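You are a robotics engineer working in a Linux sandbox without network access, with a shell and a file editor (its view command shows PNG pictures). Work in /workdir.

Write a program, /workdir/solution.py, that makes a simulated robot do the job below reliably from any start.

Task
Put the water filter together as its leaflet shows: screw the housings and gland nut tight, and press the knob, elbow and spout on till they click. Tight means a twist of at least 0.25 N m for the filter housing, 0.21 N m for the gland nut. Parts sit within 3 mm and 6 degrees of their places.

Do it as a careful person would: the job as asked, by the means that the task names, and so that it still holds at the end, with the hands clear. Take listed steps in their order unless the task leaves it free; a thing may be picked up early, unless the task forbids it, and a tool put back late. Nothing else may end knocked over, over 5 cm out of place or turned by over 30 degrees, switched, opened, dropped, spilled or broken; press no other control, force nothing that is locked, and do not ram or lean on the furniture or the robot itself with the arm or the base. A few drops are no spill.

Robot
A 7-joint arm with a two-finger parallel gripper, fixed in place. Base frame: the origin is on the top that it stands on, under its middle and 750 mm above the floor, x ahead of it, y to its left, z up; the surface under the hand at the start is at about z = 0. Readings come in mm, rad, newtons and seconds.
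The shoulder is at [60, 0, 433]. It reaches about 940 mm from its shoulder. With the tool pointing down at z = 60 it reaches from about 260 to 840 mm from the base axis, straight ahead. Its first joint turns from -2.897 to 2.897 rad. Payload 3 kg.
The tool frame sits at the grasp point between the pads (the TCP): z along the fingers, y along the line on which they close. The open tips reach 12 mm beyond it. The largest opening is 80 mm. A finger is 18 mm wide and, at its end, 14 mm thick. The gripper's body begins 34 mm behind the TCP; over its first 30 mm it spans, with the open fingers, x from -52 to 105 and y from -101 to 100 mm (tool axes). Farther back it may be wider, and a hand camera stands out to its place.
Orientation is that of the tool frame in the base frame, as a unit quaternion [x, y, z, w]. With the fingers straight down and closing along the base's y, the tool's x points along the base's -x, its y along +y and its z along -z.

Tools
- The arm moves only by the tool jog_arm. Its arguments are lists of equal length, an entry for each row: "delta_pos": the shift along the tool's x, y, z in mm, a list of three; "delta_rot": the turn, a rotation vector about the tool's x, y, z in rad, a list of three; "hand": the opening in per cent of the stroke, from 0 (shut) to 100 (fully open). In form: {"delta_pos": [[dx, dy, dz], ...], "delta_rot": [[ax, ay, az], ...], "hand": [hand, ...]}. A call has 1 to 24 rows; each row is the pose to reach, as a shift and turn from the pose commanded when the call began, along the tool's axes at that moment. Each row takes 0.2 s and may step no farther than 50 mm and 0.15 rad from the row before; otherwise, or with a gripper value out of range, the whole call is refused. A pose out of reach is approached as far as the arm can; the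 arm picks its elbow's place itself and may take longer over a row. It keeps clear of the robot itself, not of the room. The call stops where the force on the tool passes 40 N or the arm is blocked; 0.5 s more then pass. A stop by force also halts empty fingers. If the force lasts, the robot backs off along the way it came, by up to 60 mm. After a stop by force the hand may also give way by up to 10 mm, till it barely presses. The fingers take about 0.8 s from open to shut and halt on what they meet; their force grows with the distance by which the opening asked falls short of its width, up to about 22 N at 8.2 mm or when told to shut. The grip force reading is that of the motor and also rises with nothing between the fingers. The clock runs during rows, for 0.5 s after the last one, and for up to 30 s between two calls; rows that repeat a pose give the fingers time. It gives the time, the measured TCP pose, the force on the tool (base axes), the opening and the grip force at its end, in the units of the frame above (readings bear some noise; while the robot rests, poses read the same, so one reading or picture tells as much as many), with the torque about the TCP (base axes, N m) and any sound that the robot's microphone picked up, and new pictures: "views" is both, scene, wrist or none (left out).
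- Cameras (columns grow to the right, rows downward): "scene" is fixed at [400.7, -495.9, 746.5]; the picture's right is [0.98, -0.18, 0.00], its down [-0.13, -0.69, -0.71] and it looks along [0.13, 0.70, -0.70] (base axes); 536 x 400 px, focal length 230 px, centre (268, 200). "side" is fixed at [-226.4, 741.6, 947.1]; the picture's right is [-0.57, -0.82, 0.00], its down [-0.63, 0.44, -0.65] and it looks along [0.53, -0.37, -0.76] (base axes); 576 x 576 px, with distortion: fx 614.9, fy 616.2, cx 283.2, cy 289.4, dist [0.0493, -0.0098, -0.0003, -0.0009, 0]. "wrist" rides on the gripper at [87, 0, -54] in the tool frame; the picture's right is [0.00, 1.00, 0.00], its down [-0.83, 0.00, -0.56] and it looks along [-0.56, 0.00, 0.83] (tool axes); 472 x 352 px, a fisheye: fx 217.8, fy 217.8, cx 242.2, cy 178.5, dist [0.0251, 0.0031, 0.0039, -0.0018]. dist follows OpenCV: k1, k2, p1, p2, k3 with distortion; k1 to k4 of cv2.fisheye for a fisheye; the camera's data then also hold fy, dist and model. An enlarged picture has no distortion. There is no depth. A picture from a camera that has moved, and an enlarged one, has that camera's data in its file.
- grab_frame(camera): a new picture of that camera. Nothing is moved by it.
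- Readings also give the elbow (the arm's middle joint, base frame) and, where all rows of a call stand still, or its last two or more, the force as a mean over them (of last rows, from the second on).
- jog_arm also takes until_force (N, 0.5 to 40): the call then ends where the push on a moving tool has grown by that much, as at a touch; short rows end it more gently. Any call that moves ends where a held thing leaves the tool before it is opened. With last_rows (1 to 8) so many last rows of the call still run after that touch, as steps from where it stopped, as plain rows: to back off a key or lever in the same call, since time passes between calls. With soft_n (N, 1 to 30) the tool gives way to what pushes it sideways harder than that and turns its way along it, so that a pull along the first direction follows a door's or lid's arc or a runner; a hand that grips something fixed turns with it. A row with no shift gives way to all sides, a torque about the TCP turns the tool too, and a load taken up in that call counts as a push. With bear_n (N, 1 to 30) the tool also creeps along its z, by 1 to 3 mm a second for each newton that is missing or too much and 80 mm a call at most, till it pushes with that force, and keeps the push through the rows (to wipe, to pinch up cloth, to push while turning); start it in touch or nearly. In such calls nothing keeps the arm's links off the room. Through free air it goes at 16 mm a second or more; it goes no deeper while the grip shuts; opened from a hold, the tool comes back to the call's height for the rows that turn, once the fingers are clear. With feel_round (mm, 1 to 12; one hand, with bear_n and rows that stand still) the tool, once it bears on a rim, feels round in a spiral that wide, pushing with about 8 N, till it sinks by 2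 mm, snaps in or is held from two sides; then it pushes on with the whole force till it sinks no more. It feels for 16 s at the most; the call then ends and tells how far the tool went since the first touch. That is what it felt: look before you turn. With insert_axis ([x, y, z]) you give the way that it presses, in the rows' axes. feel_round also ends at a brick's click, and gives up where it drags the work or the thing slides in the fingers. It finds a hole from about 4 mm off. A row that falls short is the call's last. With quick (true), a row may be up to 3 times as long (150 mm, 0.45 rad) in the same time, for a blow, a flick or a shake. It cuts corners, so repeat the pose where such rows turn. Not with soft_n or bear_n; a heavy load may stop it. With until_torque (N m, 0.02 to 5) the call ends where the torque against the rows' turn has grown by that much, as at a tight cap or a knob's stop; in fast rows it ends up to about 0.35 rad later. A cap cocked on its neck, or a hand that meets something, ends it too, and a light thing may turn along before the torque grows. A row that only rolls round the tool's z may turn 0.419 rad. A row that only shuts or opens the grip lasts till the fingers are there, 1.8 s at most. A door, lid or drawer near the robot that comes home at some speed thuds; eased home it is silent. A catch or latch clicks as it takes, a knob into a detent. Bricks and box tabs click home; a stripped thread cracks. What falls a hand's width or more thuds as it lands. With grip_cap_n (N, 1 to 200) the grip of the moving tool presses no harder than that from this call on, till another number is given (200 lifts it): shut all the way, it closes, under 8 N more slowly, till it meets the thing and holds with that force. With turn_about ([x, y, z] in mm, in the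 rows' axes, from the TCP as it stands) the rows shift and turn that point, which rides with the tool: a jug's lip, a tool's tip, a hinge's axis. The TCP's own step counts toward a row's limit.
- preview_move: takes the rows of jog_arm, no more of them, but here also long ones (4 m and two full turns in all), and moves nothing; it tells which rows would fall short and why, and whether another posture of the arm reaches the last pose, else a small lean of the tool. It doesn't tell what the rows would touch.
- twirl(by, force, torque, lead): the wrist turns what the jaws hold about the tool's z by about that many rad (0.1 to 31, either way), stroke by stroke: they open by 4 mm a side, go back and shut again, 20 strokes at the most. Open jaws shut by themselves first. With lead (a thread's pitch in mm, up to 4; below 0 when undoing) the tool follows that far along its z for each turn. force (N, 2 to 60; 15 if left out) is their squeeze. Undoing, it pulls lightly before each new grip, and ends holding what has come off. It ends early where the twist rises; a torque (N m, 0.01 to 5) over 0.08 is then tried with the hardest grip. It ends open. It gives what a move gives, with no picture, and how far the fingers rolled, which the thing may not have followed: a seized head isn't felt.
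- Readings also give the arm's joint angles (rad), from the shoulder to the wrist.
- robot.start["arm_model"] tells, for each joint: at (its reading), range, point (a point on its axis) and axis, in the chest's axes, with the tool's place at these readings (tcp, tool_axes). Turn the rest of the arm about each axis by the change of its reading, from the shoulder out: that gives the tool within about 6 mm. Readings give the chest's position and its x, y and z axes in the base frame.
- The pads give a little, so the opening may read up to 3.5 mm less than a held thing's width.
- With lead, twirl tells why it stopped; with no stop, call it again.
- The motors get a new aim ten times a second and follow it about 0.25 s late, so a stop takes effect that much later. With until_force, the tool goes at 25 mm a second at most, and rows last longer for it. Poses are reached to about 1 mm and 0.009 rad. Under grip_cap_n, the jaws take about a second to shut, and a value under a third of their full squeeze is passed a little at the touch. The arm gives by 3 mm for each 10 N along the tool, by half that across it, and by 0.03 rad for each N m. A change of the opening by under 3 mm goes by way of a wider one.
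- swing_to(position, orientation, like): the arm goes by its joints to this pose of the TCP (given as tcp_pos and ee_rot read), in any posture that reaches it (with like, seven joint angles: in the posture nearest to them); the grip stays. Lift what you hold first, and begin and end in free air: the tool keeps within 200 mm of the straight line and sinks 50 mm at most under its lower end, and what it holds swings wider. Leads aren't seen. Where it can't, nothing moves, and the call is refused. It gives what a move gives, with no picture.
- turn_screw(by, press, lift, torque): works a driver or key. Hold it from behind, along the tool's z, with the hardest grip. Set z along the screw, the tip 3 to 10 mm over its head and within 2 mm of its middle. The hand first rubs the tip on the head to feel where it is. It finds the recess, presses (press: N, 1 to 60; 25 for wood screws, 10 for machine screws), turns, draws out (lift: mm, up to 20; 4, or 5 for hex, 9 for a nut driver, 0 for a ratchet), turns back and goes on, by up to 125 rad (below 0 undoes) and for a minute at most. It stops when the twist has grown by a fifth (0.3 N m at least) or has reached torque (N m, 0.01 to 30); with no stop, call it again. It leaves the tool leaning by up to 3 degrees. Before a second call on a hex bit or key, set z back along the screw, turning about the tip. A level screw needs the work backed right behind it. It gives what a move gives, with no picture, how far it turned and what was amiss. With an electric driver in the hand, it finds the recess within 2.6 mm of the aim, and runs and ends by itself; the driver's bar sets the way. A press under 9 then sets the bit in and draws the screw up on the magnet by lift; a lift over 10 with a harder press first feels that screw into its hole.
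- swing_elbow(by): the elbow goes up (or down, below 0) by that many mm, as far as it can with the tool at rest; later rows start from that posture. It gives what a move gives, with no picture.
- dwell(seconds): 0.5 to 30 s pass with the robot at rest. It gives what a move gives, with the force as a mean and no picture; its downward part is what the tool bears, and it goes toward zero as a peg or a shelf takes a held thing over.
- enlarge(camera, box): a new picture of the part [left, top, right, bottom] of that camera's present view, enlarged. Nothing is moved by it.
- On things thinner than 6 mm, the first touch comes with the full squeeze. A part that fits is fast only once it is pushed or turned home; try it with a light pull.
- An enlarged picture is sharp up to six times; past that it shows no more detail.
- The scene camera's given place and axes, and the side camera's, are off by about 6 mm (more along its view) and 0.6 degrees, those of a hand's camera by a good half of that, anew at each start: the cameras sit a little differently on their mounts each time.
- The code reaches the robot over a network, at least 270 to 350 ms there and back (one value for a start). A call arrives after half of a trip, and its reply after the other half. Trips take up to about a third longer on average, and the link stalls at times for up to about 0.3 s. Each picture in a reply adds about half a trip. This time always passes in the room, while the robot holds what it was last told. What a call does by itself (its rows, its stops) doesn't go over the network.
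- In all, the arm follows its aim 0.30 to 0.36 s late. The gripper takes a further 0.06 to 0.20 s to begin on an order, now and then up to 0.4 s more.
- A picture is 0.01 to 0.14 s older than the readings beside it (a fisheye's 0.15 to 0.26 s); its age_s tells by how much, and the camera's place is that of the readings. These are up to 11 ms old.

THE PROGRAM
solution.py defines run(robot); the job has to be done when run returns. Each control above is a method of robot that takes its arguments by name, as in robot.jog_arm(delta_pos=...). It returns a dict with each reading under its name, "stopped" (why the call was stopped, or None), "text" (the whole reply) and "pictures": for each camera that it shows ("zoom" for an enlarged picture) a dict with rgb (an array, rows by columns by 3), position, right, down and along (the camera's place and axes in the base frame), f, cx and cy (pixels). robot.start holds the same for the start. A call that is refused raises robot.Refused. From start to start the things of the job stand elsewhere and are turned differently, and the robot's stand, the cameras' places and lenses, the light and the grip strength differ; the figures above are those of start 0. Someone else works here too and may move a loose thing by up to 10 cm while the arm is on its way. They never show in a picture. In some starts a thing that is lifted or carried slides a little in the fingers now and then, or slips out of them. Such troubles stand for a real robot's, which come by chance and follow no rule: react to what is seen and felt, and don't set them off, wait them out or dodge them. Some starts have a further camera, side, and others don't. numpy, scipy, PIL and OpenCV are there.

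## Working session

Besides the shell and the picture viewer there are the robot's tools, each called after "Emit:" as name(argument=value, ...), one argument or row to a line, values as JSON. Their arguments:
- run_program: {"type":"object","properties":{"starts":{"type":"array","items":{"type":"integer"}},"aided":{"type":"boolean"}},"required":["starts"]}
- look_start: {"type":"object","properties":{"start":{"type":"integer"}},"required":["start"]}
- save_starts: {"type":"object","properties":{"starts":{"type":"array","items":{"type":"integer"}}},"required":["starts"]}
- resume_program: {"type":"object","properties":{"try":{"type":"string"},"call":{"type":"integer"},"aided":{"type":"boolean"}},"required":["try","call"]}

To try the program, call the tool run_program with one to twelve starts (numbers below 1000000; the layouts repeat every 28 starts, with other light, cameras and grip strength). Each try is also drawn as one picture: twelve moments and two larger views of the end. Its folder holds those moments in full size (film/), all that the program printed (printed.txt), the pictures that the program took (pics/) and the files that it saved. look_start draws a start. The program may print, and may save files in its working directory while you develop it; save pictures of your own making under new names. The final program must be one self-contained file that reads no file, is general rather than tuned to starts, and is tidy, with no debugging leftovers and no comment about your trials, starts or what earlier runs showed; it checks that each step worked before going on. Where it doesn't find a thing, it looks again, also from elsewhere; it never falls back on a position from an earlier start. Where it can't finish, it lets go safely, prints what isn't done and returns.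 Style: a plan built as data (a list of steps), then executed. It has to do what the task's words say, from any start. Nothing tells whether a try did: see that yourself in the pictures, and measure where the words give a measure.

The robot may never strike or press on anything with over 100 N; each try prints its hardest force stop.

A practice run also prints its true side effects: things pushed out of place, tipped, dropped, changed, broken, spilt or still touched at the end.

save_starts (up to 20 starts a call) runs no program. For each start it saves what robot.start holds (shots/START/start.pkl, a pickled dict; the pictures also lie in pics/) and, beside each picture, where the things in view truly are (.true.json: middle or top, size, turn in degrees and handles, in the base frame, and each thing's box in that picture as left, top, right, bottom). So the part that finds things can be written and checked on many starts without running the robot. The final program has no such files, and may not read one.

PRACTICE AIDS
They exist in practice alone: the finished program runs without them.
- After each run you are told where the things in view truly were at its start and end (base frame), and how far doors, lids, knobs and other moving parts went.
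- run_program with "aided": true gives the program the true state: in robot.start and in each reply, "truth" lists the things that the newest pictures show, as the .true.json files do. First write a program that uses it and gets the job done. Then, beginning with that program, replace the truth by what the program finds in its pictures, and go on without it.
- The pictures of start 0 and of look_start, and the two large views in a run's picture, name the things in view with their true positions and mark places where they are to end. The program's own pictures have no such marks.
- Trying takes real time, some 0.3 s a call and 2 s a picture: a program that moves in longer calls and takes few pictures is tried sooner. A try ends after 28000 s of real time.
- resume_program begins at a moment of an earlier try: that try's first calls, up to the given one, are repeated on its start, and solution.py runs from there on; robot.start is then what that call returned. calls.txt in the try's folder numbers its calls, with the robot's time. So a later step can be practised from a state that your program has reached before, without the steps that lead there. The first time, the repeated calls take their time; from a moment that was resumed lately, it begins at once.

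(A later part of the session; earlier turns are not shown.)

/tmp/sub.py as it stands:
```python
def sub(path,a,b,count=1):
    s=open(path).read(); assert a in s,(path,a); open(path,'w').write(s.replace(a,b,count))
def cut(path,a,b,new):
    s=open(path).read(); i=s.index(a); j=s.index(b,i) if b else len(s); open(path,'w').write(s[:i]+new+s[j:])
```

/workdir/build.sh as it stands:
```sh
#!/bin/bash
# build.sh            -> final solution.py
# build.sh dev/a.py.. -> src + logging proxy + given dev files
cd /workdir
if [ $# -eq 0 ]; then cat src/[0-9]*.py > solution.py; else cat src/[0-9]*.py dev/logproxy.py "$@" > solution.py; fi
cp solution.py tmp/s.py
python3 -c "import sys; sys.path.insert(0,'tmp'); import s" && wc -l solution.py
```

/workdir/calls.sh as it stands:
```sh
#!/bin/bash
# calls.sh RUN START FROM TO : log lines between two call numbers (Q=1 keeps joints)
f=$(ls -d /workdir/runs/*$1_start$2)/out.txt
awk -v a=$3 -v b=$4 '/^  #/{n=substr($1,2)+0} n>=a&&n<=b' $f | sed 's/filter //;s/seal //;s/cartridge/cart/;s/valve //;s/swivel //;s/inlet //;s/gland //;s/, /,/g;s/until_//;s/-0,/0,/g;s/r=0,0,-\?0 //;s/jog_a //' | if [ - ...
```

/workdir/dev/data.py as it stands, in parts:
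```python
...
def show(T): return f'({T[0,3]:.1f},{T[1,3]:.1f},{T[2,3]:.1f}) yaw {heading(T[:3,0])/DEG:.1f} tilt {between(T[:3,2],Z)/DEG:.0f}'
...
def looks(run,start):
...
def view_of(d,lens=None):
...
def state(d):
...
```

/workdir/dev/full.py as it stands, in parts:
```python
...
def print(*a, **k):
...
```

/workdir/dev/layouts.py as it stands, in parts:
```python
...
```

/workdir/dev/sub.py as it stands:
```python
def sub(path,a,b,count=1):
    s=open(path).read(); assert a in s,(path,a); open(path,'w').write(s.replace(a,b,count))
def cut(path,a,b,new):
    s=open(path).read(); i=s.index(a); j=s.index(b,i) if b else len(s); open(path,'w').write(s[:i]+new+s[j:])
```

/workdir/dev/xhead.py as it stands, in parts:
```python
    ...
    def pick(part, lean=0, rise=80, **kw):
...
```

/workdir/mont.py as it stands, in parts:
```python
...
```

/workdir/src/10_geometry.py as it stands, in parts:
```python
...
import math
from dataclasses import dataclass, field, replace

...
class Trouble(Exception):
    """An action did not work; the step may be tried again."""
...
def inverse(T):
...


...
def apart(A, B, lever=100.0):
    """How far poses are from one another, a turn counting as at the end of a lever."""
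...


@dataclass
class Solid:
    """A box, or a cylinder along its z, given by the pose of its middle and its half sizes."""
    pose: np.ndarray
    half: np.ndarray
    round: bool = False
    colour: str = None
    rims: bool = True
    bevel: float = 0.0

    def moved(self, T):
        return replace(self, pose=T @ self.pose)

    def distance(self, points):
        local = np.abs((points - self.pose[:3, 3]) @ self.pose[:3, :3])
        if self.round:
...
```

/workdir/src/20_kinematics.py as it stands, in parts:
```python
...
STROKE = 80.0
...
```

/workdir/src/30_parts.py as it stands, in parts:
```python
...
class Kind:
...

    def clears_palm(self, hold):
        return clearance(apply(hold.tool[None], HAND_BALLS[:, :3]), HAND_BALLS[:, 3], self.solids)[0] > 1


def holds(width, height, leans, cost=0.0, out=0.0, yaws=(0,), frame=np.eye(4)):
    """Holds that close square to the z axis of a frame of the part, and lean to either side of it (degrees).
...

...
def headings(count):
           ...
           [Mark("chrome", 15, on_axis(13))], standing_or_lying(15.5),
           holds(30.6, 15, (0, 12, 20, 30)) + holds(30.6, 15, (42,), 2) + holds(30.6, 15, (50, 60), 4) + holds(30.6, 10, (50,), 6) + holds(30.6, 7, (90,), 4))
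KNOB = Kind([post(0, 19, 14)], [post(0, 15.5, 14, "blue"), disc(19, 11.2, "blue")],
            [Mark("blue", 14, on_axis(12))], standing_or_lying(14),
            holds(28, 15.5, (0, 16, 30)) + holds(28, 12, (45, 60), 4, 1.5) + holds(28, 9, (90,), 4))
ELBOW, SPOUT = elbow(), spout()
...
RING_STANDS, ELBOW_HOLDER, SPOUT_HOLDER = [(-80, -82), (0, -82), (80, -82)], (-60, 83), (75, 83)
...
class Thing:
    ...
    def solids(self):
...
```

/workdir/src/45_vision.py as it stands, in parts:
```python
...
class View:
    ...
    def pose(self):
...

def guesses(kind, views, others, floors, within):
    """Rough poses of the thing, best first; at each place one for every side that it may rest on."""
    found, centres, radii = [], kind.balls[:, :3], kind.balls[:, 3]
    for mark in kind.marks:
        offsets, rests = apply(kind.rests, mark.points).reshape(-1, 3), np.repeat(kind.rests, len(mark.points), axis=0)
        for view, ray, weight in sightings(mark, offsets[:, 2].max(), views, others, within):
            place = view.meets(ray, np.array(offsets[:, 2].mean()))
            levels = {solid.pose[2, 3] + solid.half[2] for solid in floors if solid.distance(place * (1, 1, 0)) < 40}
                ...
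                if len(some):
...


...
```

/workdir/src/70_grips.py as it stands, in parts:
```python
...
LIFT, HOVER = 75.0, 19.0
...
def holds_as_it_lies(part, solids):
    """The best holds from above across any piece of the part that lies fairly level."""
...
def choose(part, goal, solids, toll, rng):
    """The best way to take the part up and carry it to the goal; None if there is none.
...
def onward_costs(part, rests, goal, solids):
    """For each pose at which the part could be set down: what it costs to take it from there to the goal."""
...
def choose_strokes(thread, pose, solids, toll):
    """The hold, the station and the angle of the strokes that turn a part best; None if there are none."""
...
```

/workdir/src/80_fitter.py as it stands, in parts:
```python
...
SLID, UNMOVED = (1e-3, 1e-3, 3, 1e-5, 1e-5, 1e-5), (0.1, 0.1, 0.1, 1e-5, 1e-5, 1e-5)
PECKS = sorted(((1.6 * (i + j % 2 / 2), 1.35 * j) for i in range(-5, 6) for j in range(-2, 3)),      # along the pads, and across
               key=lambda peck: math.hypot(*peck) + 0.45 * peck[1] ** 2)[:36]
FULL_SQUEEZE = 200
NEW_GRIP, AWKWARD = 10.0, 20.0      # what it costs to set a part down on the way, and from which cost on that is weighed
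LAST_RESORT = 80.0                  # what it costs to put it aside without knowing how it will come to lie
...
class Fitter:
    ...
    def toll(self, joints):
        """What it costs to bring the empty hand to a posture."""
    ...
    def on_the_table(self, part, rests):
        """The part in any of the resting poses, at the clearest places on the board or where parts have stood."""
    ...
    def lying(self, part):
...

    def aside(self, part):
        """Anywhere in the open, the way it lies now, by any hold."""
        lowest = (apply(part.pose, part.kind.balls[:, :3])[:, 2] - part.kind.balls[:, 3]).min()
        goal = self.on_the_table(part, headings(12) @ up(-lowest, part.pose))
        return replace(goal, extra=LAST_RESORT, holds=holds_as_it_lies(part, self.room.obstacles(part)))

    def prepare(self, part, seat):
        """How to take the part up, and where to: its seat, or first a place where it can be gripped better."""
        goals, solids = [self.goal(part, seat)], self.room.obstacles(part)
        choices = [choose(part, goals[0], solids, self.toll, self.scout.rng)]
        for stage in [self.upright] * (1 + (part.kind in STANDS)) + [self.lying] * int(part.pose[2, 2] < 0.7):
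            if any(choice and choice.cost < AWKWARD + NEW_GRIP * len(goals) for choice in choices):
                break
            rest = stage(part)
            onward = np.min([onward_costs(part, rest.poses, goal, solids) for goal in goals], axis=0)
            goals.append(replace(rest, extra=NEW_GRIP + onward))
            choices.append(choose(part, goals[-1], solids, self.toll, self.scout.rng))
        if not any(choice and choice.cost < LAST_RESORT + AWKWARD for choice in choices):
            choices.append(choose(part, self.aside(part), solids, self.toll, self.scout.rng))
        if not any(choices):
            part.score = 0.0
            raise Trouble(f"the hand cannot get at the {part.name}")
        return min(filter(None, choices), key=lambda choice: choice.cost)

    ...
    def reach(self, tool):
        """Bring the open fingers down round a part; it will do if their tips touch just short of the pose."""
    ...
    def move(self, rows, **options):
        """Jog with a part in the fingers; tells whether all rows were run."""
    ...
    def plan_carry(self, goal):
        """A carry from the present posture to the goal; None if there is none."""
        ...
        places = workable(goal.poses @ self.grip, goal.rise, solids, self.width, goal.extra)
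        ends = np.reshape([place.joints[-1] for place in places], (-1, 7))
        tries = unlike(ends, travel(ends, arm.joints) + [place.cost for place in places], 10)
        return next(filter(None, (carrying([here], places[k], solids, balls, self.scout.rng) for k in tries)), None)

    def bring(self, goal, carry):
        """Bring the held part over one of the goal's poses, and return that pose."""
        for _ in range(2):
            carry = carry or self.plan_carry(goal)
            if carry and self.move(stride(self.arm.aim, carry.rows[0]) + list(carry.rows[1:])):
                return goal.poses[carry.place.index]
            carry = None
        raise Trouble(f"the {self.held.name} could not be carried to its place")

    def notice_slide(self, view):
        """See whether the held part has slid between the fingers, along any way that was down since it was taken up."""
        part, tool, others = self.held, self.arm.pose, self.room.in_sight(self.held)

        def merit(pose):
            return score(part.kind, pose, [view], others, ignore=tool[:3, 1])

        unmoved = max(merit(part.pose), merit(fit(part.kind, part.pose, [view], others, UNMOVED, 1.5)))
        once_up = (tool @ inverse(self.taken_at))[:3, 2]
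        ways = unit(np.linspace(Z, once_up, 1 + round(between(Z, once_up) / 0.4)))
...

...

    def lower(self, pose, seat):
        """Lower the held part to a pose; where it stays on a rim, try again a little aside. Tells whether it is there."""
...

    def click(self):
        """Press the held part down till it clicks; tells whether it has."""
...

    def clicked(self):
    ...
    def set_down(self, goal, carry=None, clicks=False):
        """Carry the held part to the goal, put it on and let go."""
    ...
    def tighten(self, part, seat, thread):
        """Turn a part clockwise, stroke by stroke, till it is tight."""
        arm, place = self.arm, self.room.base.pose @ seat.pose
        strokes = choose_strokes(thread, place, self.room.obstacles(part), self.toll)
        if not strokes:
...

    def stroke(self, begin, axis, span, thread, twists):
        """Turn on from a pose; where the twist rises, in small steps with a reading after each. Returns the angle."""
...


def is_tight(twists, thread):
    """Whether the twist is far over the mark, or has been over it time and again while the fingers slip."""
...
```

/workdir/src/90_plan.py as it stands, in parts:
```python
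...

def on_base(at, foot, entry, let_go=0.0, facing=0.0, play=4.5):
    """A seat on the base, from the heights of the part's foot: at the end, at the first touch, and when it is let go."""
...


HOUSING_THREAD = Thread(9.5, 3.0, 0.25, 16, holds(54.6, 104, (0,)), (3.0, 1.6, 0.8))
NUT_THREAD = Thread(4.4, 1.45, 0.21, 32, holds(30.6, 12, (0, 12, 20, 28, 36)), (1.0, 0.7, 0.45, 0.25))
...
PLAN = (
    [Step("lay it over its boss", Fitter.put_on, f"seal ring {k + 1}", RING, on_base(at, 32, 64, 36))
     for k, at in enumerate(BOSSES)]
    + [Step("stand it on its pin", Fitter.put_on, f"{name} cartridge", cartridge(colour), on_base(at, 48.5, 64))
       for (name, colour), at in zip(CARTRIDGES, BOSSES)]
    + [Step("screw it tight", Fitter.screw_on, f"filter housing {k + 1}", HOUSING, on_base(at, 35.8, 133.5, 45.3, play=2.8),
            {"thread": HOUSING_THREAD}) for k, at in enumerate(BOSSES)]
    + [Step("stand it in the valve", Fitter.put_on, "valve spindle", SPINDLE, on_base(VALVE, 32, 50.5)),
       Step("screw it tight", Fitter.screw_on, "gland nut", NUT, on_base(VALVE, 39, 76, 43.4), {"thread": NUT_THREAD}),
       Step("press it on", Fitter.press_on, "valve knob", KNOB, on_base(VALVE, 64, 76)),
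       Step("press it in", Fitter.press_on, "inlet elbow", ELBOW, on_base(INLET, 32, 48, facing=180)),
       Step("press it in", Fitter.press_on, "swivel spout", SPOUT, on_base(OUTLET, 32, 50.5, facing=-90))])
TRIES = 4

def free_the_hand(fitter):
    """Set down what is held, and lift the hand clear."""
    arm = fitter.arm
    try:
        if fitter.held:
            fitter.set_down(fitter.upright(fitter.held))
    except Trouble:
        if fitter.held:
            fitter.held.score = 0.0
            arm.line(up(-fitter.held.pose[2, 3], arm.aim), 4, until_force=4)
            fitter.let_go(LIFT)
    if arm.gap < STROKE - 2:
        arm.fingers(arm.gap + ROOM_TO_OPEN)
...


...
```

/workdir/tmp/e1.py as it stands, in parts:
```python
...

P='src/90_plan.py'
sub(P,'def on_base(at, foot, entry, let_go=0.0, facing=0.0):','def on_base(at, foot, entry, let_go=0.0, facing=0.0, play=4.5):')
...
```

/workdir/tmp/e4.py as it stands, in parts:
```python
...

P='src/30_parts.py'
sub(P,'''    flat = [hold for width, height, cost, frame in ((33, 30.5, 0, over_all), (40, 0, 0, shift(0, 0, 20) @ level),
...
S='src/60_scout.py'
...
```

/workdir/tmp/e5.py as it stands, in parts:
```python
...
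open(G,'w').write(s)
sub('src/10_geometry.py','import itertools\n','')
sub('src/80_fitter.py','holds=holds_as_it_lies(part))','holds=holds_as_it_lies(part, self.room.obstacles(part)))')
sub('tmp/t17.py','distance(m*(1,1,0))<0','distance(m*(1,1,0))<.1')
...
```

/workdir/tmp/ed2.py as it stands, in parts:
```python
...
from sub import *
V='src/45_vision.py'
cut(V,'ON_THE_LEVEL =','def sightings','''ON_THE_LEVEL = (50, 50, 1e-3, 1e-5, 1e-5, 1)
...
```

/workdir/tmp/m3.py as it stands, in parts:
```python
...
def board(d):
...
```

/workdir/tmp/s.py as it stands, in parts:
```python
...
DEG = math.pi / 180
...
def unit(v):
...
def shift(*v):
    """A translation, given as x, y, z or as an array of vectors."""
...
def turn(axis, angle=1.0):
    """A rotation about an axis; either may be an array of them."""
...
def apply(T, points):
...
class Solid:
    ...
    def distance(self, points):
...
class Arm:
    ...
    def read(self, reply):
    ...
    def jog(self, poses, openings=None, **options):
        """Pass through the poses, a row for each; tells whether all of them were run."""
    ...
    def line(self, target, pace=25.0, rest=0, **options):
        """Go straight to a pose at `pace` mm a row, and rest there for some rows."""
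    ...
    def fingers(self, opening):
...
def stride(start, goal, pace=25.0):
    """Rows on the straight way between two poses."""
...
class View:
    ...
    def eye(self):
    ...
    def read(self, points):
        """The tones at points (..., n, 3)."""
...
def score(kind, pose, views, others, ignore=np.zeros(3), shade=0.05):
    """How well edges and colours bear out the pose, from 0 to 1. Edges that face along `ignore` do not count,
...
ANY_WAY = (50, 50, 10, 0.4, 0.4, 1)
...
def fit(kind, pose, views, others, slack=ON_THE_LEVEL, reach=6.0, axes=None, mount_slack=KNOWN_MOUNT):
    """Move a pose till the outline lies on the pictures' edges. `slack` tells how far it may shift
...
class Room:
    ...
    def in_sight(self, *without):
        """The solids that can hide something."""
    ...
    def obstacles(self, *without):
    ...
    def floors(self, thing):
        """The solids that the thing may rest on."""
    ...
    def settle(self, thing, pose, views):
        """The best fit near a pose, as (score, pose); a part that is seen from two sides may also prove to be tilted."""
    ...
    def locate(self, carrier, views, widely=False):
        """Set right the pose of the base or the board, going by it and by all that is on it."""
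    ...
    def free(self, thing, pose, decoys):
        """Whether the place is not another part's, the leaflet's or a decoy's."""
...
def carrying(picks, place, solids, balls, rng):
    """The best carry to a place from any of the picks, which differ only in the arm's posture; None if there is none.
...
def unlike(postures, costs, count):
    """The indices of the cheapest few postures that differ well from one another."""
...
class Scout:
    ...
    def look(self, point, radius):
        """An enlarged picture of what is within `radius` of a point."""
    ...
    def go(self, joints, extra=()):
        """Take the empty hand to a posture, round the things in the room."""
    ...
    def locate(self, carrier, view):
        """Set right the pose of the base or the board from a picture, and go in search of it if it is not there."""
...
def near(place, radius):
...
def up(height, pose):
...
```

```bash
cd /workdir && python3 - <<'E'
import sys; sys.path.insert(0,'dev')
from sub import *
sub('src/45_vision.py','''def guesses(kind, views, others, floors, within):
    """Rough poses of the thing, best first; at each place one for every side that it may rest on."""''','''def guesses(kind, ways, views, others, floors, within):
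    """Rough poses of the thing resting in any of the ways, best first; at each place one upright and one lying."""''')
sub('src/45_vision.py','apply(kind.rests, mark.points).reshape(-1, 3), np.repeat(kind.rests, len(mark.points), axis=0)','apply(ways, mark.points).reshape(-1, 3), np.repeat(ways, len(mark.points), axis=0)')
sub('src/30_parts.py','''    def clears_palm(self, hold):''','''    def grounded(self, poses):
        """The poses, raised or lowered so that the thing just touches the table."""
        lowest = (apply(poses, self.balls[:, :3])[..., 2] - self.balls[:, 3]).min(-1)
        return shift(np.multiply.outer(-lowest, Z)) @ poses

    def propped(self):
        """How it can rest with one side on something else."""
        tilts = turn(headings(6)[:, :3, 0], np.array([[17], [34]]) * DEG).reshape(-1, 1, 4, 4)
        return self.grounded((tilts @ self.rests).reshape(-1, 4, 4))

    def clears_palm(self, hold):''')
sub('src/80_fitter.py','''        lowest = (apply(part.pose, part.kind.balls[:, :3])[:, 2] - part.kind.balls[:, 3]).min()
        goal = self.on_the_table(part, headings(12) @ up(-lowest, part.pose))
''','''        goal = self.on_the_table(part, headings(12) @ part.kind.grounded(part.pose))
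''')
E
cat > tmp/t21.py <<'E'
import sys; sys.path.insert(0,'dev')
from data import *
L=looks('033',3); d=L[621]; room,by=state(d); th=by['inlet elbow']
for ns in ((618,621),(633,636,670,673,674)):
    V=[view_of(L[n]) for n in ns]
    true=np.array([462,-420,9.]); t0=time.time()
    G=guesses(th.kind,th.kind.propped(),V,room.in_sight(th),room.floors(th)+room.leaflet.solids()[:1],near(true,200)); print(time.time()-t0)
    for g in G[:6]:
        s,p=room.settle(th,g,V); print(show(g),room.free(th,g,()),'->',round(s,2),show(p),room.free(th,p,()), (apply(p,(8.5,0,20))-true).round(1))
E
./build.sh && python3 tmp/t21.py
```

```text
1866 solution.py
0.6508727073669434
(484.2,-447.3,27.1) yaw -156.7 tilt 115 False -> 0.42 (480.3,-449.9,27.1) yaw -161.6 tilt 115 False [  8.3 -14.4   6.6]
(447.5,-436.0,24.2) yaw -58.2 tilt 103 False -> 0.43 (443.9,-425.8,26.7) yaw -81.6 tilt 115 False [ 0.8 -9.9  7.6]
(454.5,-434.4,2.2) yaw -55.0 tilt 56 False -> 0.42 (455.3,-435.1,2.2) yaw -56.8 tilt 56 False [ 11.4 -12.6   4.8]
(400.8,-415.8,2.2) yaw 180.0 tilt 56 False -> 0.23 (406.0,-419.8,2.2) yaw 169.1 tilt 56 False [-67.5 -14.5   4.4]
(567.0,-263.8,27.1) yaw 23.3 tilt 115 True -> 0.18 (572.5,-260.7,27.1) yaw 17.1 tilt 115 True [120.1 143.6   6.6]
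(388.4,-263.0,27.1) yaw 156.7 tilt 115 True -> 0.19 (387.5,-259.1,27.1) yaw 160.2 tilt 115 True [-84.8 145.6   6.6]
0.9298539161682129
(447.1,-433.4,6.1) yaw -48.8 tilt 71 False -> 0.48 (446.2,-435.4,6.1) yaw -48.1 tilt 71 False [  5.3 -11.1  -0.2]
(481.9,-422.2,2.6) yaw -85.6 tilt 61 False -> 0.38 (481.2,-418.7,2.6) yaw -82.3 tilt 61 False [ 2.8 -6.3  5.6]
(455.7,-432.4,25.8) yaw -55.0 tilt 124 False -> 0.48 (452.7,-431.2,25.8) yaw -67.8 tilt 124 False [  9.  -12.2   5.2]
(530.0,-435.3,18.4) yaw 90.0 tilt 90 False -> 0.28 (528.6,-430.1,18.4) yaw 86.3 tilt 90 False [87.  -4.3  4.7]
(494.2,-433.8,18.4) yaw 90.0 tilt 90 False -> 0.27 (494.8,-430.5,18.4) yaw 86.1 tilt 90 False [53.2 -4.8  4.7]
(473.5,-260.1,26.3) yaw -164.9 tilt 122 True -> 0.2 (477.8,-255.8,26.3) yaw -174.8 tilt 122 True [ 10.8 146.8   5.2]
```

```bash
cd /workdir && cat > tmp/t21.py <<'E'
import sys; sys.path.insert(0,'dev')
from data import *
L=looks('033',3); d=L[621]; room,by=state(d); th=by['inlet elbow']; K=th.kind
tilts = turn(headings(8)[:, :3, 0], np.array([[20], [40],[60]]) * DEG).reshape(-1, 1, 4, 4)
W=K.grounded((tilts @ K.rests).reshape(-1, 4, 4))
for ns in ((618,621),(633,636,670,673,674)):
    V=[view_of(L[n]) for n in ns]
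    true=np.array([462,-420,9.]); t0=time.time()
    G=guesses(th.kind,W,V,room.in_sight(th),room.floors(th)+room.leaflet.solids()[:1],near(true,200)); print(time.time()-t0)
    for g in G[:4]:
        s,p=room.settle(th,g,V); print(show(g),room.free(th,g,()),'->',round(s,2),show(p),room.free(th,p,()), (apply(p,(8.5,0,20))-true).round(1))
    c=apply(W,(8.5,0,20)); P=shift((true-c)*(1,1,0))@W; P=P[np.abs(np.arccos(P[:,2,2])/DEG-59)<12]
    F=[fit(K,fit(K,p,V,room.in_sight(th),ANY_WAY,10),V,room.in_sight(th),ANY_WAY,3) for p in P]; S=[score(K,p,V,room.in_sight(th)) for p in F]
    for k in np.argsort(S)[::-1][:3]: p=F[k]; print('best',round(S[k],2),show(p),p[:3,0].round(2),(apply(p,(8.5,0,20))-true).round(1),[round(s.distance(apply(p,K.middle)),1) for s in room.leaflet.solids()])
E
python3 tmp/t21.py
```

```text
2.6794188022613525
(559.2,-275.9,66.4) yaw 99.2 tilt 145 True -> 0.31 (557.2,-273.2,66.4) yaw 96.6 tilt 145 True [104.  160.7  43.2]
(585.4,-264.2,34.1) yaw 113.7 tilt 55 True -> 0.33 (585.4,-265.1,34.1) yaw 107.2 tilt 55 True [104.6 161.3  34.1]
(397.7,-271.4,45.8) yaw 90.0 tilt 90 True -> 0.3 (397.2,-274.0,45.8) yaw 83.6 tilt 90 True [-83.8 156.1  33.8]
(475.8,-439.7,38.4) yaw -149.3 tilt 141 False -> 0.47 (475.4,-441.2,38.4) yaw -151.5 tilt 141 False [  7.2 -12.2  10.6]
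best 0.69 (441.3,-417.8,4.6) yaw 36.0 tilt 56 [ 0.63  0.46 -0.63] [0.1 0.4 1.5] [np.float64(10.8), np.float64(10.9)]
best 0.69 (441.3,-417.8,4.5) yaw 36.1 tilt 56 [ 0.63  0.46 -0.63] [0.1 0.4 1.5] [np.float64(10.8), np.float64(10.8)]
best 0.69 (441.3,-417.7,4.8) yaw 36.5 tilt 56 [ 0.62  0.46 -0.63] [0.1 0.4 1.6] [np.float64(10.8), np.float64(10.9)]
2.8722498416900635
(442.0,-419.8,0.7) yaw -90.0 tilt 30 False -> 0.52 (442.4,-419.4,0.7) yaw -100.0 tilt 30 False [-11.2  -9.5   9. ]
(450.6,-430.0,34.5) yaw -90.5 tilt 113 True -> 0.39 (451.3,-431.1,34.5) yaw -91.1 tilt 113 True [ 5.1 -7.2 11.1]
(482.7,-418.7,0.7) yaw -90.0 tilt 30 False -> 0.53 (481.0,-417.2,0.7) yaw -69.3 tilt 30 False [12.7 -8.6  9. ]
(480.3,-416.0,24.3) yaw 145.5 tilt 121 True -> 0.43 (481.0,-413.1,24.3) yaw 152.3 tilt 121 True [-1.8  2.  11.1]
best 0.71 (440.7,-417.2,6.4) yaw 40.3 tilt 62 [ 0.57  0.48 -0.66] [0.  0.4 1.1] [np.float64(10.6), np.float64(10.6)]
best 0.71 (440.7,-417.1,6.4) yaw 40.6 tilt 62 [ 0.57  0.49 -0.66] [0.  0.4 1.1] [np.float64(10.6), np.float64(10.7)]
best 0.71 (440.7,-417.2,6.4) yaw 40.5 tilt 62 [ 0.57  0.49 -0.66] [0.  0.4 1.1] [np.float64(10.6), np.float64(10.6)]
```

```bash
cd /workdir && python3 - <<'E'
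import sys; sys.path.insert(0,'dev')
from sub import *
sub('src/45_vision.py','''def guesses(kind, ways, views, others, floors, within):
    """Rough poses of the thing resting in any of the ways, best first; at each place one upright and one lying."""''','''def guesses(kind, views, others, floors, within):
    """Rough poses of the thing, best first; at each place one for every side that it may rest on."""''')
sub('src/45_vision.py','apply(ways, mark.points).reshape(-1, 3), np.repeat(ways, len(mark.points), axis=0)','apply(kind.rests, mark.points).reshape(-1, 3), np.repeat(kind.rests, len(mark.points), axis=0)')
cut('src/30_parts.py','    def propped(self):','    def clears_palm','')
F='src/80_fitter.py'
cut(F,'PECKS = sorted(','FULL_SQUEEZE','FEELS = ((0, 3), (0, 4), (4, 4), (-4, 4))      # searches for a hole: how far aside along the pads, and how wide\n')
cut(F,'    def lower(self, pose, seat):','    def click(self):','''    def sink(self, tool, force):
        """Go straight down to a little under the height of a tool pose, or till a touch; returns the height left."""
        arm = self.arm
        self.move(stride(arm.aim, up(tool[2, 3] - 2 - arm.aim[2, 3], arm.aim), 2.5), until_force=force)
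        return arm.pose[2, 3] - tool[2, 3]

    def feel(self, radius):
        """Rub the held part round on a rim with a light push; tells whether it has found the way in."""
        arm = self.arm
        self.move([arm.aim] * 3, bear_n=2.5, feel_round=radius, insert_axis=(-arm.aim[2, :3]).round(3).tolist())
        return "sank" in arm.stopped

    def lower(self, pose, seat):
        """Lower the held part to a pose, feeling for the way in where it stays on a rim. Tells whether it is in."""
        arm, tool = self.arm, pose @ self.grip
        along_pads = unit(np.cross(tool[:3, 1], Z))
        self.move(stride(arm.aim, up(seat.entry + 12, tool), 4))
        for aside, radius in FEELS:
            height, held_fast = self.sink(tool, 4), False
            for _ in range(3):
                if height < seat.engaged or held_fast or self.clicked() or not seat.on:
                    if height > 2.8 and not self.clicked():
                        self.sink(tool, 8)
                    return True
                if not self.feel(radius) and arm.pose[2, 3] - tool[2, 3] > height - 2:
                    break
                height, held_fast = arm.pose[2, 3] - tool[2, 3], arm.pose[2, 3] - tool[2, 3] > height - 2
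            clear = up(4, arm.aim)
            if not self.move([clear] * 2 + stride(clear, shift(aside * along_pads) @ up(height + 4, tool), 3), until_force=7):
                break
        return False

''')
E
grep -n "seat\.\(entry\|let_go\|play\)" src/*.py
```

```text
src/70_grips.py:33:        return max(self.seat.entry - self.seat.let_go + HOVER, 60)
src/80_fitter.py:38:        return Goal(up(seat.let_go, carrier.pose @ seat.pose @ part.kind.spins), seat)
src/80_fitter.py:176:        hover = up(seat.entry - seat.let_go + HOVER, pose @ self.grip)
src/80_fitter.py:204:        self.move(stride(arm.aim, up(seat.entry + 12, tool), 4))
src/80_fitter.py:248:            self.move(stride(arm.aim, up(seat.entry - seat.let_go + HOVER - part.pose[2, 3] + pose[2, 3], arm.aim), 4))
```

```bash
cd /workdir && W=140 ./calls.sh 033 24 226 250 | grep -v -E "MOVED.*(ring|black|orange)" | sed 's/r=[-0-9.,]* //;s/grip_cap_n=16//'
```

```text
  #226 n=11 d=0,0,0.9 h=0.0 torque=0.35 > t538 p 264.2,61,143.9 F -0.3,4.1,-0.2 M -0.29,-0.05,-0.03 g 54.0  
  #227 n=11 d=0,0,-0.6 h=0.0  > t543 p 264.2,60.4,144.3 F -4.6,1.4,14.2 M 0.02,-0.01,0.02 g 54.2  
  #228 n=11 d=0,0,1 h=0.0 torque=0.35 > t546 p 264.3,61.1,143.6 F -4.8,5.2,10.9 M -0.06,-0.05,-0.06 g 53.7  
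  #229 n=11 d=0,0,-0.6 h=0.0  > t552 p 264.4,60.2,143.7 F 0.5,-0.2,-1.1 M -0.08,-0.18,0.01 g 54.0  
  #230 n=11 d=0,0,1 h=0.0 torque=0.35 > t555 p 264.4,61.3,143 F -2.2,4,0.8 M 0.04,-0.02,0.06 g 53.7  
  #231 n=11 d=0,0,-0.6 h=0.0  > t561 p 264.4,60.2,143.2 F -9.4,2.3,17.6 M 0.04,0.14,-0.01 g 54.1  
  #232 n=11 d=0,0,1 h=0.0 torque=0.35 > t564 p 265.3,61.6,142.8 F -1.2,2.3,3.5 M 0.05,0.12,-0.03 g 53.7  
MOVED #232 white cart [265.0,60.0,91.0] -> [267.0,62.0,91.0] tilt 0 tcp [265.  62. 143.]
  #233 n=11 d=0,0,-0.6 h=0.0  > t569 p 265,59.9,143.3 F 6.7,-0.5,-0.3 M -0.04,-0.29,0.01 g 53.7  
  #234 n=11 d=0,0,1 h=0.0 torque=0.35 > t573 p 264.9,61.7,142.4 F -1.2,4.7,4.4 M -0.29,-0.11,0.01 g 53.5  
  #235 n=11 d=0,0,-0.6 h=0.0  > t578 p 264.8,59.6,142.1 F 3.2,-0.9,-7.4 M 0.07,0.03,0.03 g 53.6  
  #236 n=11 d=0,0,1 h=0.0 torque=0.35 > t581 p 264.8,62.3,141.4 F -2.9,6.8,1.3 M 0.35,-0.02,0.01 g 53.6  
  #237 n=11 d=0,0,-0.6 h=0.0  > t586 p 265.2,59.4,141.6 F 4.5,-0.6,5.2 M -0.17,-0.23,-0.03 g 53.6  
  #238 n=11 d=0,0,0.9 h=0.0 torque=0.35 > t590 p 264.4,62.7,141 F -2.6,6.9,-0.1 M -0.45,0.03,0.03 g 53.6  
  #239 n=11 d=0,0,-0.6 h=0.0  > t596 p 264.7,59.7,141.5 F 3.9,-4.3,0.5 M 0.23,0.04,-0.02 g 53.6  
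  #240 n=11 d=0,0,1 h=0.0 torque=0.35 > t599 p 265.7,62.8,141 F -2.5,10.3,2.3 M 0.13,-0.08,0 g 53.6  
MOVED #240 white cart [267.0,62.0,91.0] -> [271.0,63.0,91.0] tilt 0 tcp [266.  63. 141.]
  #241 n=11 d=0,0,-0.6 h=0.0  > t604 p 265.8,58.4,140.9 F 6.9,-3.4,-0.2 M -0.03,-0.21,-0.03 g 53.6  
  #242 n=11 d=0,0,1 h=0.0 torque=0.35 > t608 p 266.1,63.3,140.2 F 1.5,10.5,0.3 M 0.26,0.03,0.04 g 53.6  
  #243 n=11 d=0,0,-0.6 h=0.0  > t613 p 266.5,58.3,140.9 F 4.7,-6.9,-1.3 M 0,-0.21,-0.05 g 53.6  
  #244 n=11 d=0,0,1 h=0.0 torque=0.35 > t616 p 265.7,63,140.1 F -4.4,11.3,5.4 M 0.43,0.02,0.04 g 53.6  
  #245 n=11 d=0,0,-0.6 h=0.0  > t622 p 266.5,57.9,140.8 F 11.6,-6.4,3.2 M -0.05,-0.22,-0.07 g 53.6  
  #246 n=11 d=0,0,1 h=0.0 torque=0.35 > t625 p 265.2,63.1,139.9 F -2.2,9.3,-0.3 M -0.19,-0.08,0.15 g 53.6  
  #247 n=11 d=0,0,-0.6 h=0.0  > t631 p 267.2,57.9,140.4 F 10.7,-7,8.1 M -0.01,0.12,-0.1 g 53.6  
  #248 n=11 d=0,0,0.9 h=0.0 torque=0.35 > t633 p 266.5,59.1,139.4 F -2.9,0.9,9.6 M 0.18,0.03,-0.28 g 53.6 row 4: the torque grew b
  #249 n=2 d=0.7,1.9,-0 h=0.0 > t634 p 266.2,60,139.6 F 7.8,-3.6,4.1 M 0.14,0.24,0.3 g 53.6  
  #250 n=2 d=0,0,-0 h=0.0 > t635 p 266,60.1,139.4 F 8.4,-0.9,-0.3 M -0.13,-0.06,0.4 g 53.9  
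```

```bash
cd /workdir && python3 - <<'E'
import sys; sys.path.insert(0,'dev')
from sub import *
F='src/80_fitter.py'
sub(F,'FEELS = ((0, 3), (0, 4), (4, 4), (-4, 4))      # searches for a hole: how far aside along the pads, and how wide','FEELS = ((0, 3), (0, 4), (4.5, 3), (-4.5, 3))      # searches for a hole: how far aside along the pads, and how wide')
cut(F,'    def feel(self, radius):','    def click(self):','''    def enter(self, tool, seat, radius):
        """Go down, and rub round with a light push on each rim that is met; tells whether the part has got in."""
        arm, height = self.arm, self.sink(tool, 4)
        while height > max(seat.rim - 2.5, 2.8) and not self.clicked():
            self.move([arm.aim] * 3, bear_n=2.5, feel_round=radius, insert_axis=(-arm.aim[2, :3]).round(3).tolist())
            height, before = arm.pose[2, 3] - tool[2, 3], height
            if height > before - 2:
                if "sank" not in arm.stopped:
                    return False
                break
        if height > 2.8 and not self.clicked():
            height = self.sink(tool, 8)
        return height < 2.8 or abs(height - seat.rim) > 2.5 or self.clicked()

    def lower(self, pose, seat):
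        """Lower the held part to a pose; where it finds no way in, try again a little aside. Tells whether it is there."""
        arm, tool = self.arm, pose @ self.grip
        self.move(stride(arm.aim, up(seat.entry + 12, tool), 4))
        if not seat.on:
            self.sink(tool, 4)
            return True
        for aside, radius in FEELS:
            over = shift(aside * unit(np.cross(tool[:3, 1], Z))) @ up(arm.aim[2, 3] - tool[2, 3], tool)
            if apart(over, arm.aim) > 0.5 and not self.move(stride(arm.aim, over, 3), until_force=7):
                break
            if self.enter(tool, seat, radius):
                return True
            self.move([up(5, arm.aim)] * 2)
        return False

''')
sub(F,'up(seat.entry - seat.let_go + HOVER, pose @ self.grip)','up(seat.entry + HOVER, pose @ self.grip)')
sub(F,'up(seat.entry - seat.let_go + HOVER - part.pose[2, 3] + pose[2, 3], arm.aim)','up(seat.entry + HOVER - part.pose[2, 3] + pose[2, 3], arm.aim)')
G='src/70_grips.py'
cut(G,'@dataclass\nclass Seat:','@dataclass\nclass Goal:','''@dataclass
class Seat:
    """Where a part goes on the base or the board."""
    on: str
    pose: np.ndarray
    let_go: float = 0.0   # how far above that the fingers leave it
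    entry: float = 0.0    # how far above that again it may first touch,
    rim: float = 0.0      # and meets the last rim that it has to pass


STANDS = {ELBOW: Seat("board", shift(*ELBOW_HOLDER, 10), 0, 16, 16), SPOUT: Seat("board", shift(*SPOUT_HOLDER, 10), 0, 34, 34)}
ON_THE_TABLE = Seat("", np.eye(4))


''')
sub(G,'self.seat.entry - self.seat.let_go + HOVER','self.seat.entry + HOVER')
P='src/90_plan.py'
cut(P,'def on_base(','HOUSING_THREAD','''def on_base(at, foot, rims, let_go=None, facing=0.0):
    """A seat on the base, from the heights of the part's foot: at the end, on the rims on its way, and when it is let go."""
    let_go = let_go or foot
    return Seat("base", shift(*at, foot) @ turn(Z, facing * DEG), let_go - foot, max(rims) - let_go, min(rims) - let_go)


''')
s=open(P).read()
for a,b in (('32, 64, 36)','32, (64, 48.5), 36)'),('48.5, 64)','48.5, (64,))'),('35.8, 133.5, 45.3, play=2.8)','35.8, (133.5, 48.5), 45.3)'),('VALVE, 32, 50.5)','VALVE, 32, (50.5,))'),('39, 76, 43.4)','39, (76, 50.5), 43.4)'),('64, 76)','64, (76,))'),('32, 48, facing','32, (48,), facing'),('32, 50.5, facing','32, (50.5,), facing')):
    assert s.count(a)==1,a; s=s.replace(a,b)
open(P,'w').write(s)
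# carry
cut(F,'        ends = np.reshape([place.joints[-1]','    def notice_slide','''        ends = np.reshape([place.joints[-1] for place in places], (-1, 7))
        tries = unlike(ends, [place.cost + self.toll(place.joints[-1]) for place in places], 10)
        return next(filter(None, (carrying([here], places[k], solids, balls, self.scout.rng) for k in tries)), None)

    def bring(self, goal, carry):
        """Bring the held part over one of the goal's poses, and return that pose.
        Where the arm cannot go on, it goes back the way that it came and tries another."""
        arm = self.arm
        for _ in range(3):
            carry = carry or self.plan_carry(goal)
            if not carry:
                break
            rows = [arm.aim] + stride(arm.aim, carry.rows[0]) + list(carry.rows[1:])
            if self.move(rows[1:]):
                return goal.poses[carry.place.index]
            done = apart(np.array(rows), arm.pose).argmin()
            self.move(stride(arm.aim, rows[done]) + rows[:done][::-1])
            self.shunned += [carry.pick.joints[-1], carry.place.joints[-1]]
            carry = None
        raise Trouble(f"the {self.held.name} could not be carried to its place")

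''')
cut(F,'    def aside(self, part):','        if not any(choices):','''    def aside(self, part):
        """Anywhere in the open, the same way up as now."""
        return self.on_the_table(part, headings(12) @ part.kind.grounded(part.pose))

    def prepare(self, part, seat):
        """How to take the part up, and where to: its seat, or first a place where it can be gripped better."""
        goals, solids = [self.goal(part, seat)], self.room.obstacles(part)
        choices = [choose(part, goals[0], solids, self.toll, self.scout.rng)]

        def onward(rest):
            return np.min([onward_costs(part, rest.poses, goal, solids) for goal in goals], axis=0)

        for stage in [self.upright] * (1 + (part.kind in STANDS)) + [self.lying] * int(part.pose[2, 2] < 0.7):
            if any(choice and choice.cost < AWKWARD + NEW_GRIP * len(goals) for choice in choices):
                break
            rest = stage(part)
            goals.append(replace(rest, extra=NEW_GRIP + onward(rest)))
            choices.append(choose(part, goals[-1], solids, self.toll, self.scout.rng))
        if not any(choice and choice.cost < LAST_RESORT + AWKWARD for choice in choices):
            rest = self.aside(part)
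            rest = replace(rest, extra=LAST_RESORT + np.minimum(onward(rest), LAST_RESORT) / 4, holds=holds_as_it_lies(part, solids))
            choices.append(choose(part, rest, solids, self.toll, self.scout.rng))
''')
# tighten
cut(F,'        arm, place = self.arm, self.room.base.pose @ seat.pose\n        strokes','    def stroke(self','''        arm, base = self.arm, self.room.base
        strokes = choose_strokes(thread, base.pose @ seat.pose, self.room.obstacles(part), self.toll)
        if not strokes:
            raise Trouble(f"there is no room to turn the {part.name}")
        hold, station, span = strokes
        begin, opening, twists = inverse(base.pose) @ station.poses[6], hold.width + 9, []
        height = part.pose[2, 3] - seat.pose[2, 3]
        arm.fingers(opening)
        self.scout.go(station.joints[-1])
        self.shunned.append(station.joints[-1])
        if not self.reach(up(height, base.pose @ begin)):
            raise Trouble(f"the fingers met something beside the {part.name}")
        while not is_tight(twists, thread):
            if height < -1.5 * thread.pitch:
                raise Trouble(f"the {part.name} does not get tight")
            tool = up(max(height, 0), base.pose @ begin)
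            rows = [arm.aim] + stride(arm.aim, tool) + [tool] * 3
            arm.jog(rows, [opening] * (len(rows) - 1) + [0], grip_cap_n=thread.squeeze)
            if abs(arm.gap - hold.width) > 5:
                raise Trouble(f"the fingers have lost the {part.name}")
            self.give_way()
            turned = self.stroke(up(max(height, 0), base.pose @ begin), (base.pose @ seat.pose)[:3, 3], span, thread, twists)
            height -= turned * thread.pitch / math.tau
            self.give_way()
            part.pose = up(max(height, 0), base.pose @ seat.pose)
        if height > 1.2 * thread.pitch:
            raise Trouble(f"the {part.name} sticks on its thread")
        part.pose = base.pose @ seat.pose
        arm.fingers(opening)
        arm.line(up(LIFT, arm.aim), 12, rest=1)
        self.scout.locate(base, self.scout.look(part.middle, 150))

    def give_way(self):
        """The base is loose: where a gripped part on it pushes the hand aside, it stands a little that way."""
        push, base = self.arm.force * (1, 1, 0), self.room.base
        self.room.move(base, shift(unit(push) * np.clip((np.linalg.norm(push) - 2) / 8, 0, 0.8)) @ base.pose)

''')
cut(P,'def free_the_hand(fitter):','    if arm.gap < STROKE - 2:','''def free_the_hand(fitter):
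    """Set down what is held, and lift the hand clear."""
    arm = fitter.arm
    for rest in (fitter.upright, fitter.aside):
        with suppress(Trouble):
            if fitter.held:
                fitter.set_down(rest(fitter.held))
    if fitter.held:
        fitter.held.score = 0.0
        arm.line(up(-fitter.held.pose[2, 3], arm.aim), 2.5, until_force=4)
        fitter.let_go(LIFT)
''')
sub('src/10_geometry.py','from dataclasses','from contextlib import suppress\nfrom dataclasses')
sub('src/30_parts.py','holds(30.6, 7, (90,), 4))','holds(30.6, 7, (90,), 4, 1.5))')
sub('src/30_parts.py','holds(28, 9, (90,), 4))','holds(28, 9, (90,), 4, 3))')
E
./build.sh; cat tmp/t7.py | head -50; cat dev/layouts.py | head -30
```

```text
1899 solution.py
# offline feasibility: plan every step on true poses
import sys; sys.path.insert(0,'/workdir/dev')
from data import *
BASES={0:(265,260,-90),1:(290,215,0),3:(410,-215,180),8:(265,110,-90),12:(265,360,-90),24:(265,-40,-90),11:(266,-110,-135),16:(441,67,-135)}
for n in (2,7,10,13,15,20,21,27): BASES[n]=(230,-145,-135)
for n in (4,5,6,18,22,25): BASES[n]=(301,-74,-135)
for n in (23,26): BASES[n]=(230,-145,-135)
for n in (9,14,17,19): BASES[n]=(265,60,-90)
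def room_of(n):
    parts=[Thing(s.part,s.kind) for s in PLAN]
    f=Fitter.__new__(Fitter); f.room=room=Room(parts); f.arm=type('A',(),{})(); f.arm.joints=np.array([0,*LOOKOUTS[0]]); f.shunned=[]; f.scout=type('S',(),{'rng':np.random.default_rng(0)})()
    fs=sorted(glob.glob(f'/workdir/runs/*_start{n}/room.pkl')); seen=None
    if fs: seen={nm:p for nm,p,_ in pickle.load(open(fs[-1],'rb'))['things']}
    elif n<12: seen=dict(pickle.load(open(f'/workdir/tmp/room{n}.pkl','rb'))[1])
    T=things(n); b=[t for t in T if 'base' in t['name']]
    x,y,a=BASES.get(n) or (*b[0]['centre'][:2],b[0]['yaw']); room.base.pose=shift(x,y,0)@turn(Z,a*DEG)
    room.walls=[WALL.moved(room.base.pose)]
    R=[t for t in T if 'ring' in t['name']]; c=np.mean([t['centre'] for t in R],0); room.board.pose=shift(c[0],c[1],0)@turn(Z,R[0]['yaw']*DEG)@shift(0,82,0)
    l=[t for t in T if 'leaf' in t['name']]; room.leaflet.pose=shift(*l[0]['centre'][:2],0)@turn(Z,l[0]['yaw']*DEG) if l else room.base.pose@shift(0,280,0)
    for p in parts:
        t=[t for t in T if p.name.rstrip(' 123') in t['name']][0]; T.remove(t); c=np.array(t['centre'])
        if 'spout' in p.name: p.pose=room.board.pose@HOLDERS[SPOUT][0]; continue
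        key=p.name.split()[-1]
        if t['tilt'] and abs(c[2]%10-8)>.6 and 'knob' not in key and seen and seen.get(key) is not None and np.linalg.norm(apply(seen[key],p.kind.middle)-c)<8: p.pose=seen[key]; continue
        Rm=turn(Z,t['yaw']*DEG)@turn(X,90*DEG if t['tilt']>60 else 0); p.pose=shift(c)@Rm@shift(-p.kind.middle)
        if t['tilt'] and abs(t['tilt']-90)>4: p.pose=up(3,p.pose)
    room.spots=[p.middle*(1,1,0) for p in parts if abs(p.pose[2,3])<3]
    return f,parts
import os; ONLY=os.environ.get('ONLY')
def lean(h): return round(math.degrees(math.asin(np.linalg.norm(h.tool[:2,2]))))
if __name__=='__main__':
  for n in map(int,sys.argv[1:]):
    f,parts=room_of(n); line=f'{n}: '; t0=time.time()
    for step,p in zip(PLAN,parts):
        if ONLY and ONLY not in p.name:
            if 'spout' not in p.name: p.pose=f.room.base.pose@step.seat.pose
            continue
        line+=p.name.replace(' cartridge','').rstrip(' 123').split()[-1][:3]
        for _ in range(4):
            try: ch=f.prepare(p,step.seat); goal=ch.goal
            except Trouble: line+=' FAIL'; break
            line+=f' {ch.cost:.0f}'+(f'/{lean(ch.hold)}' if lean(ch.hold) else '')
            pl=ch.carry.place; f.arm.joints=pl.joints[-1]; p.pose=goal.poses[pl.index]; line+=f'w{ch.hold.width:.0f}'*('elb' in p.name)
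            if goal.seat is step.seat: break
            line+='>'
        p.pose=f.room.base.pose@step.seat.pose
        if 'thread' in step.options:
            s=choose_strokes(step.options['thread'],p.pose,f.room.obstacles(p),f.toll); line+=f' [{s[2]}/{lean(s[0])} {s[1].cost:.0f}]' if s else ' [FAIL]'
        line+=' '
    print(line,f'{time.time()-t0:.0f}s',flush=True)
import json,glob,pickle,numpy as np
def things(n):
    out=[]
    for f in sorted(glob.glob(f'/workdir/shots/{n}/pics/*.true.json')):
        d=json.load(open(f)); d=d if isinstance(d,list) else d.get('things',d)
        for t in d:
            if not any(o['name']==t['name'] and np.linalg.norm(np.array(o['centre'])-t['centre'])<3 for o in out): out.append(t)
    return out
if __name__=='__main__':
    for n in range(28):
        s=pickle.load(open(f'/workdir/shots/{n}/start.pkl','rb'))
        T=things(n); b=[t for t in T if 'base' in t['name']]
        print(n,s['tcp_pos'],list(s['pictures']),len(T),[ (t.get('centre'),t['yaw']) for t in b])
```

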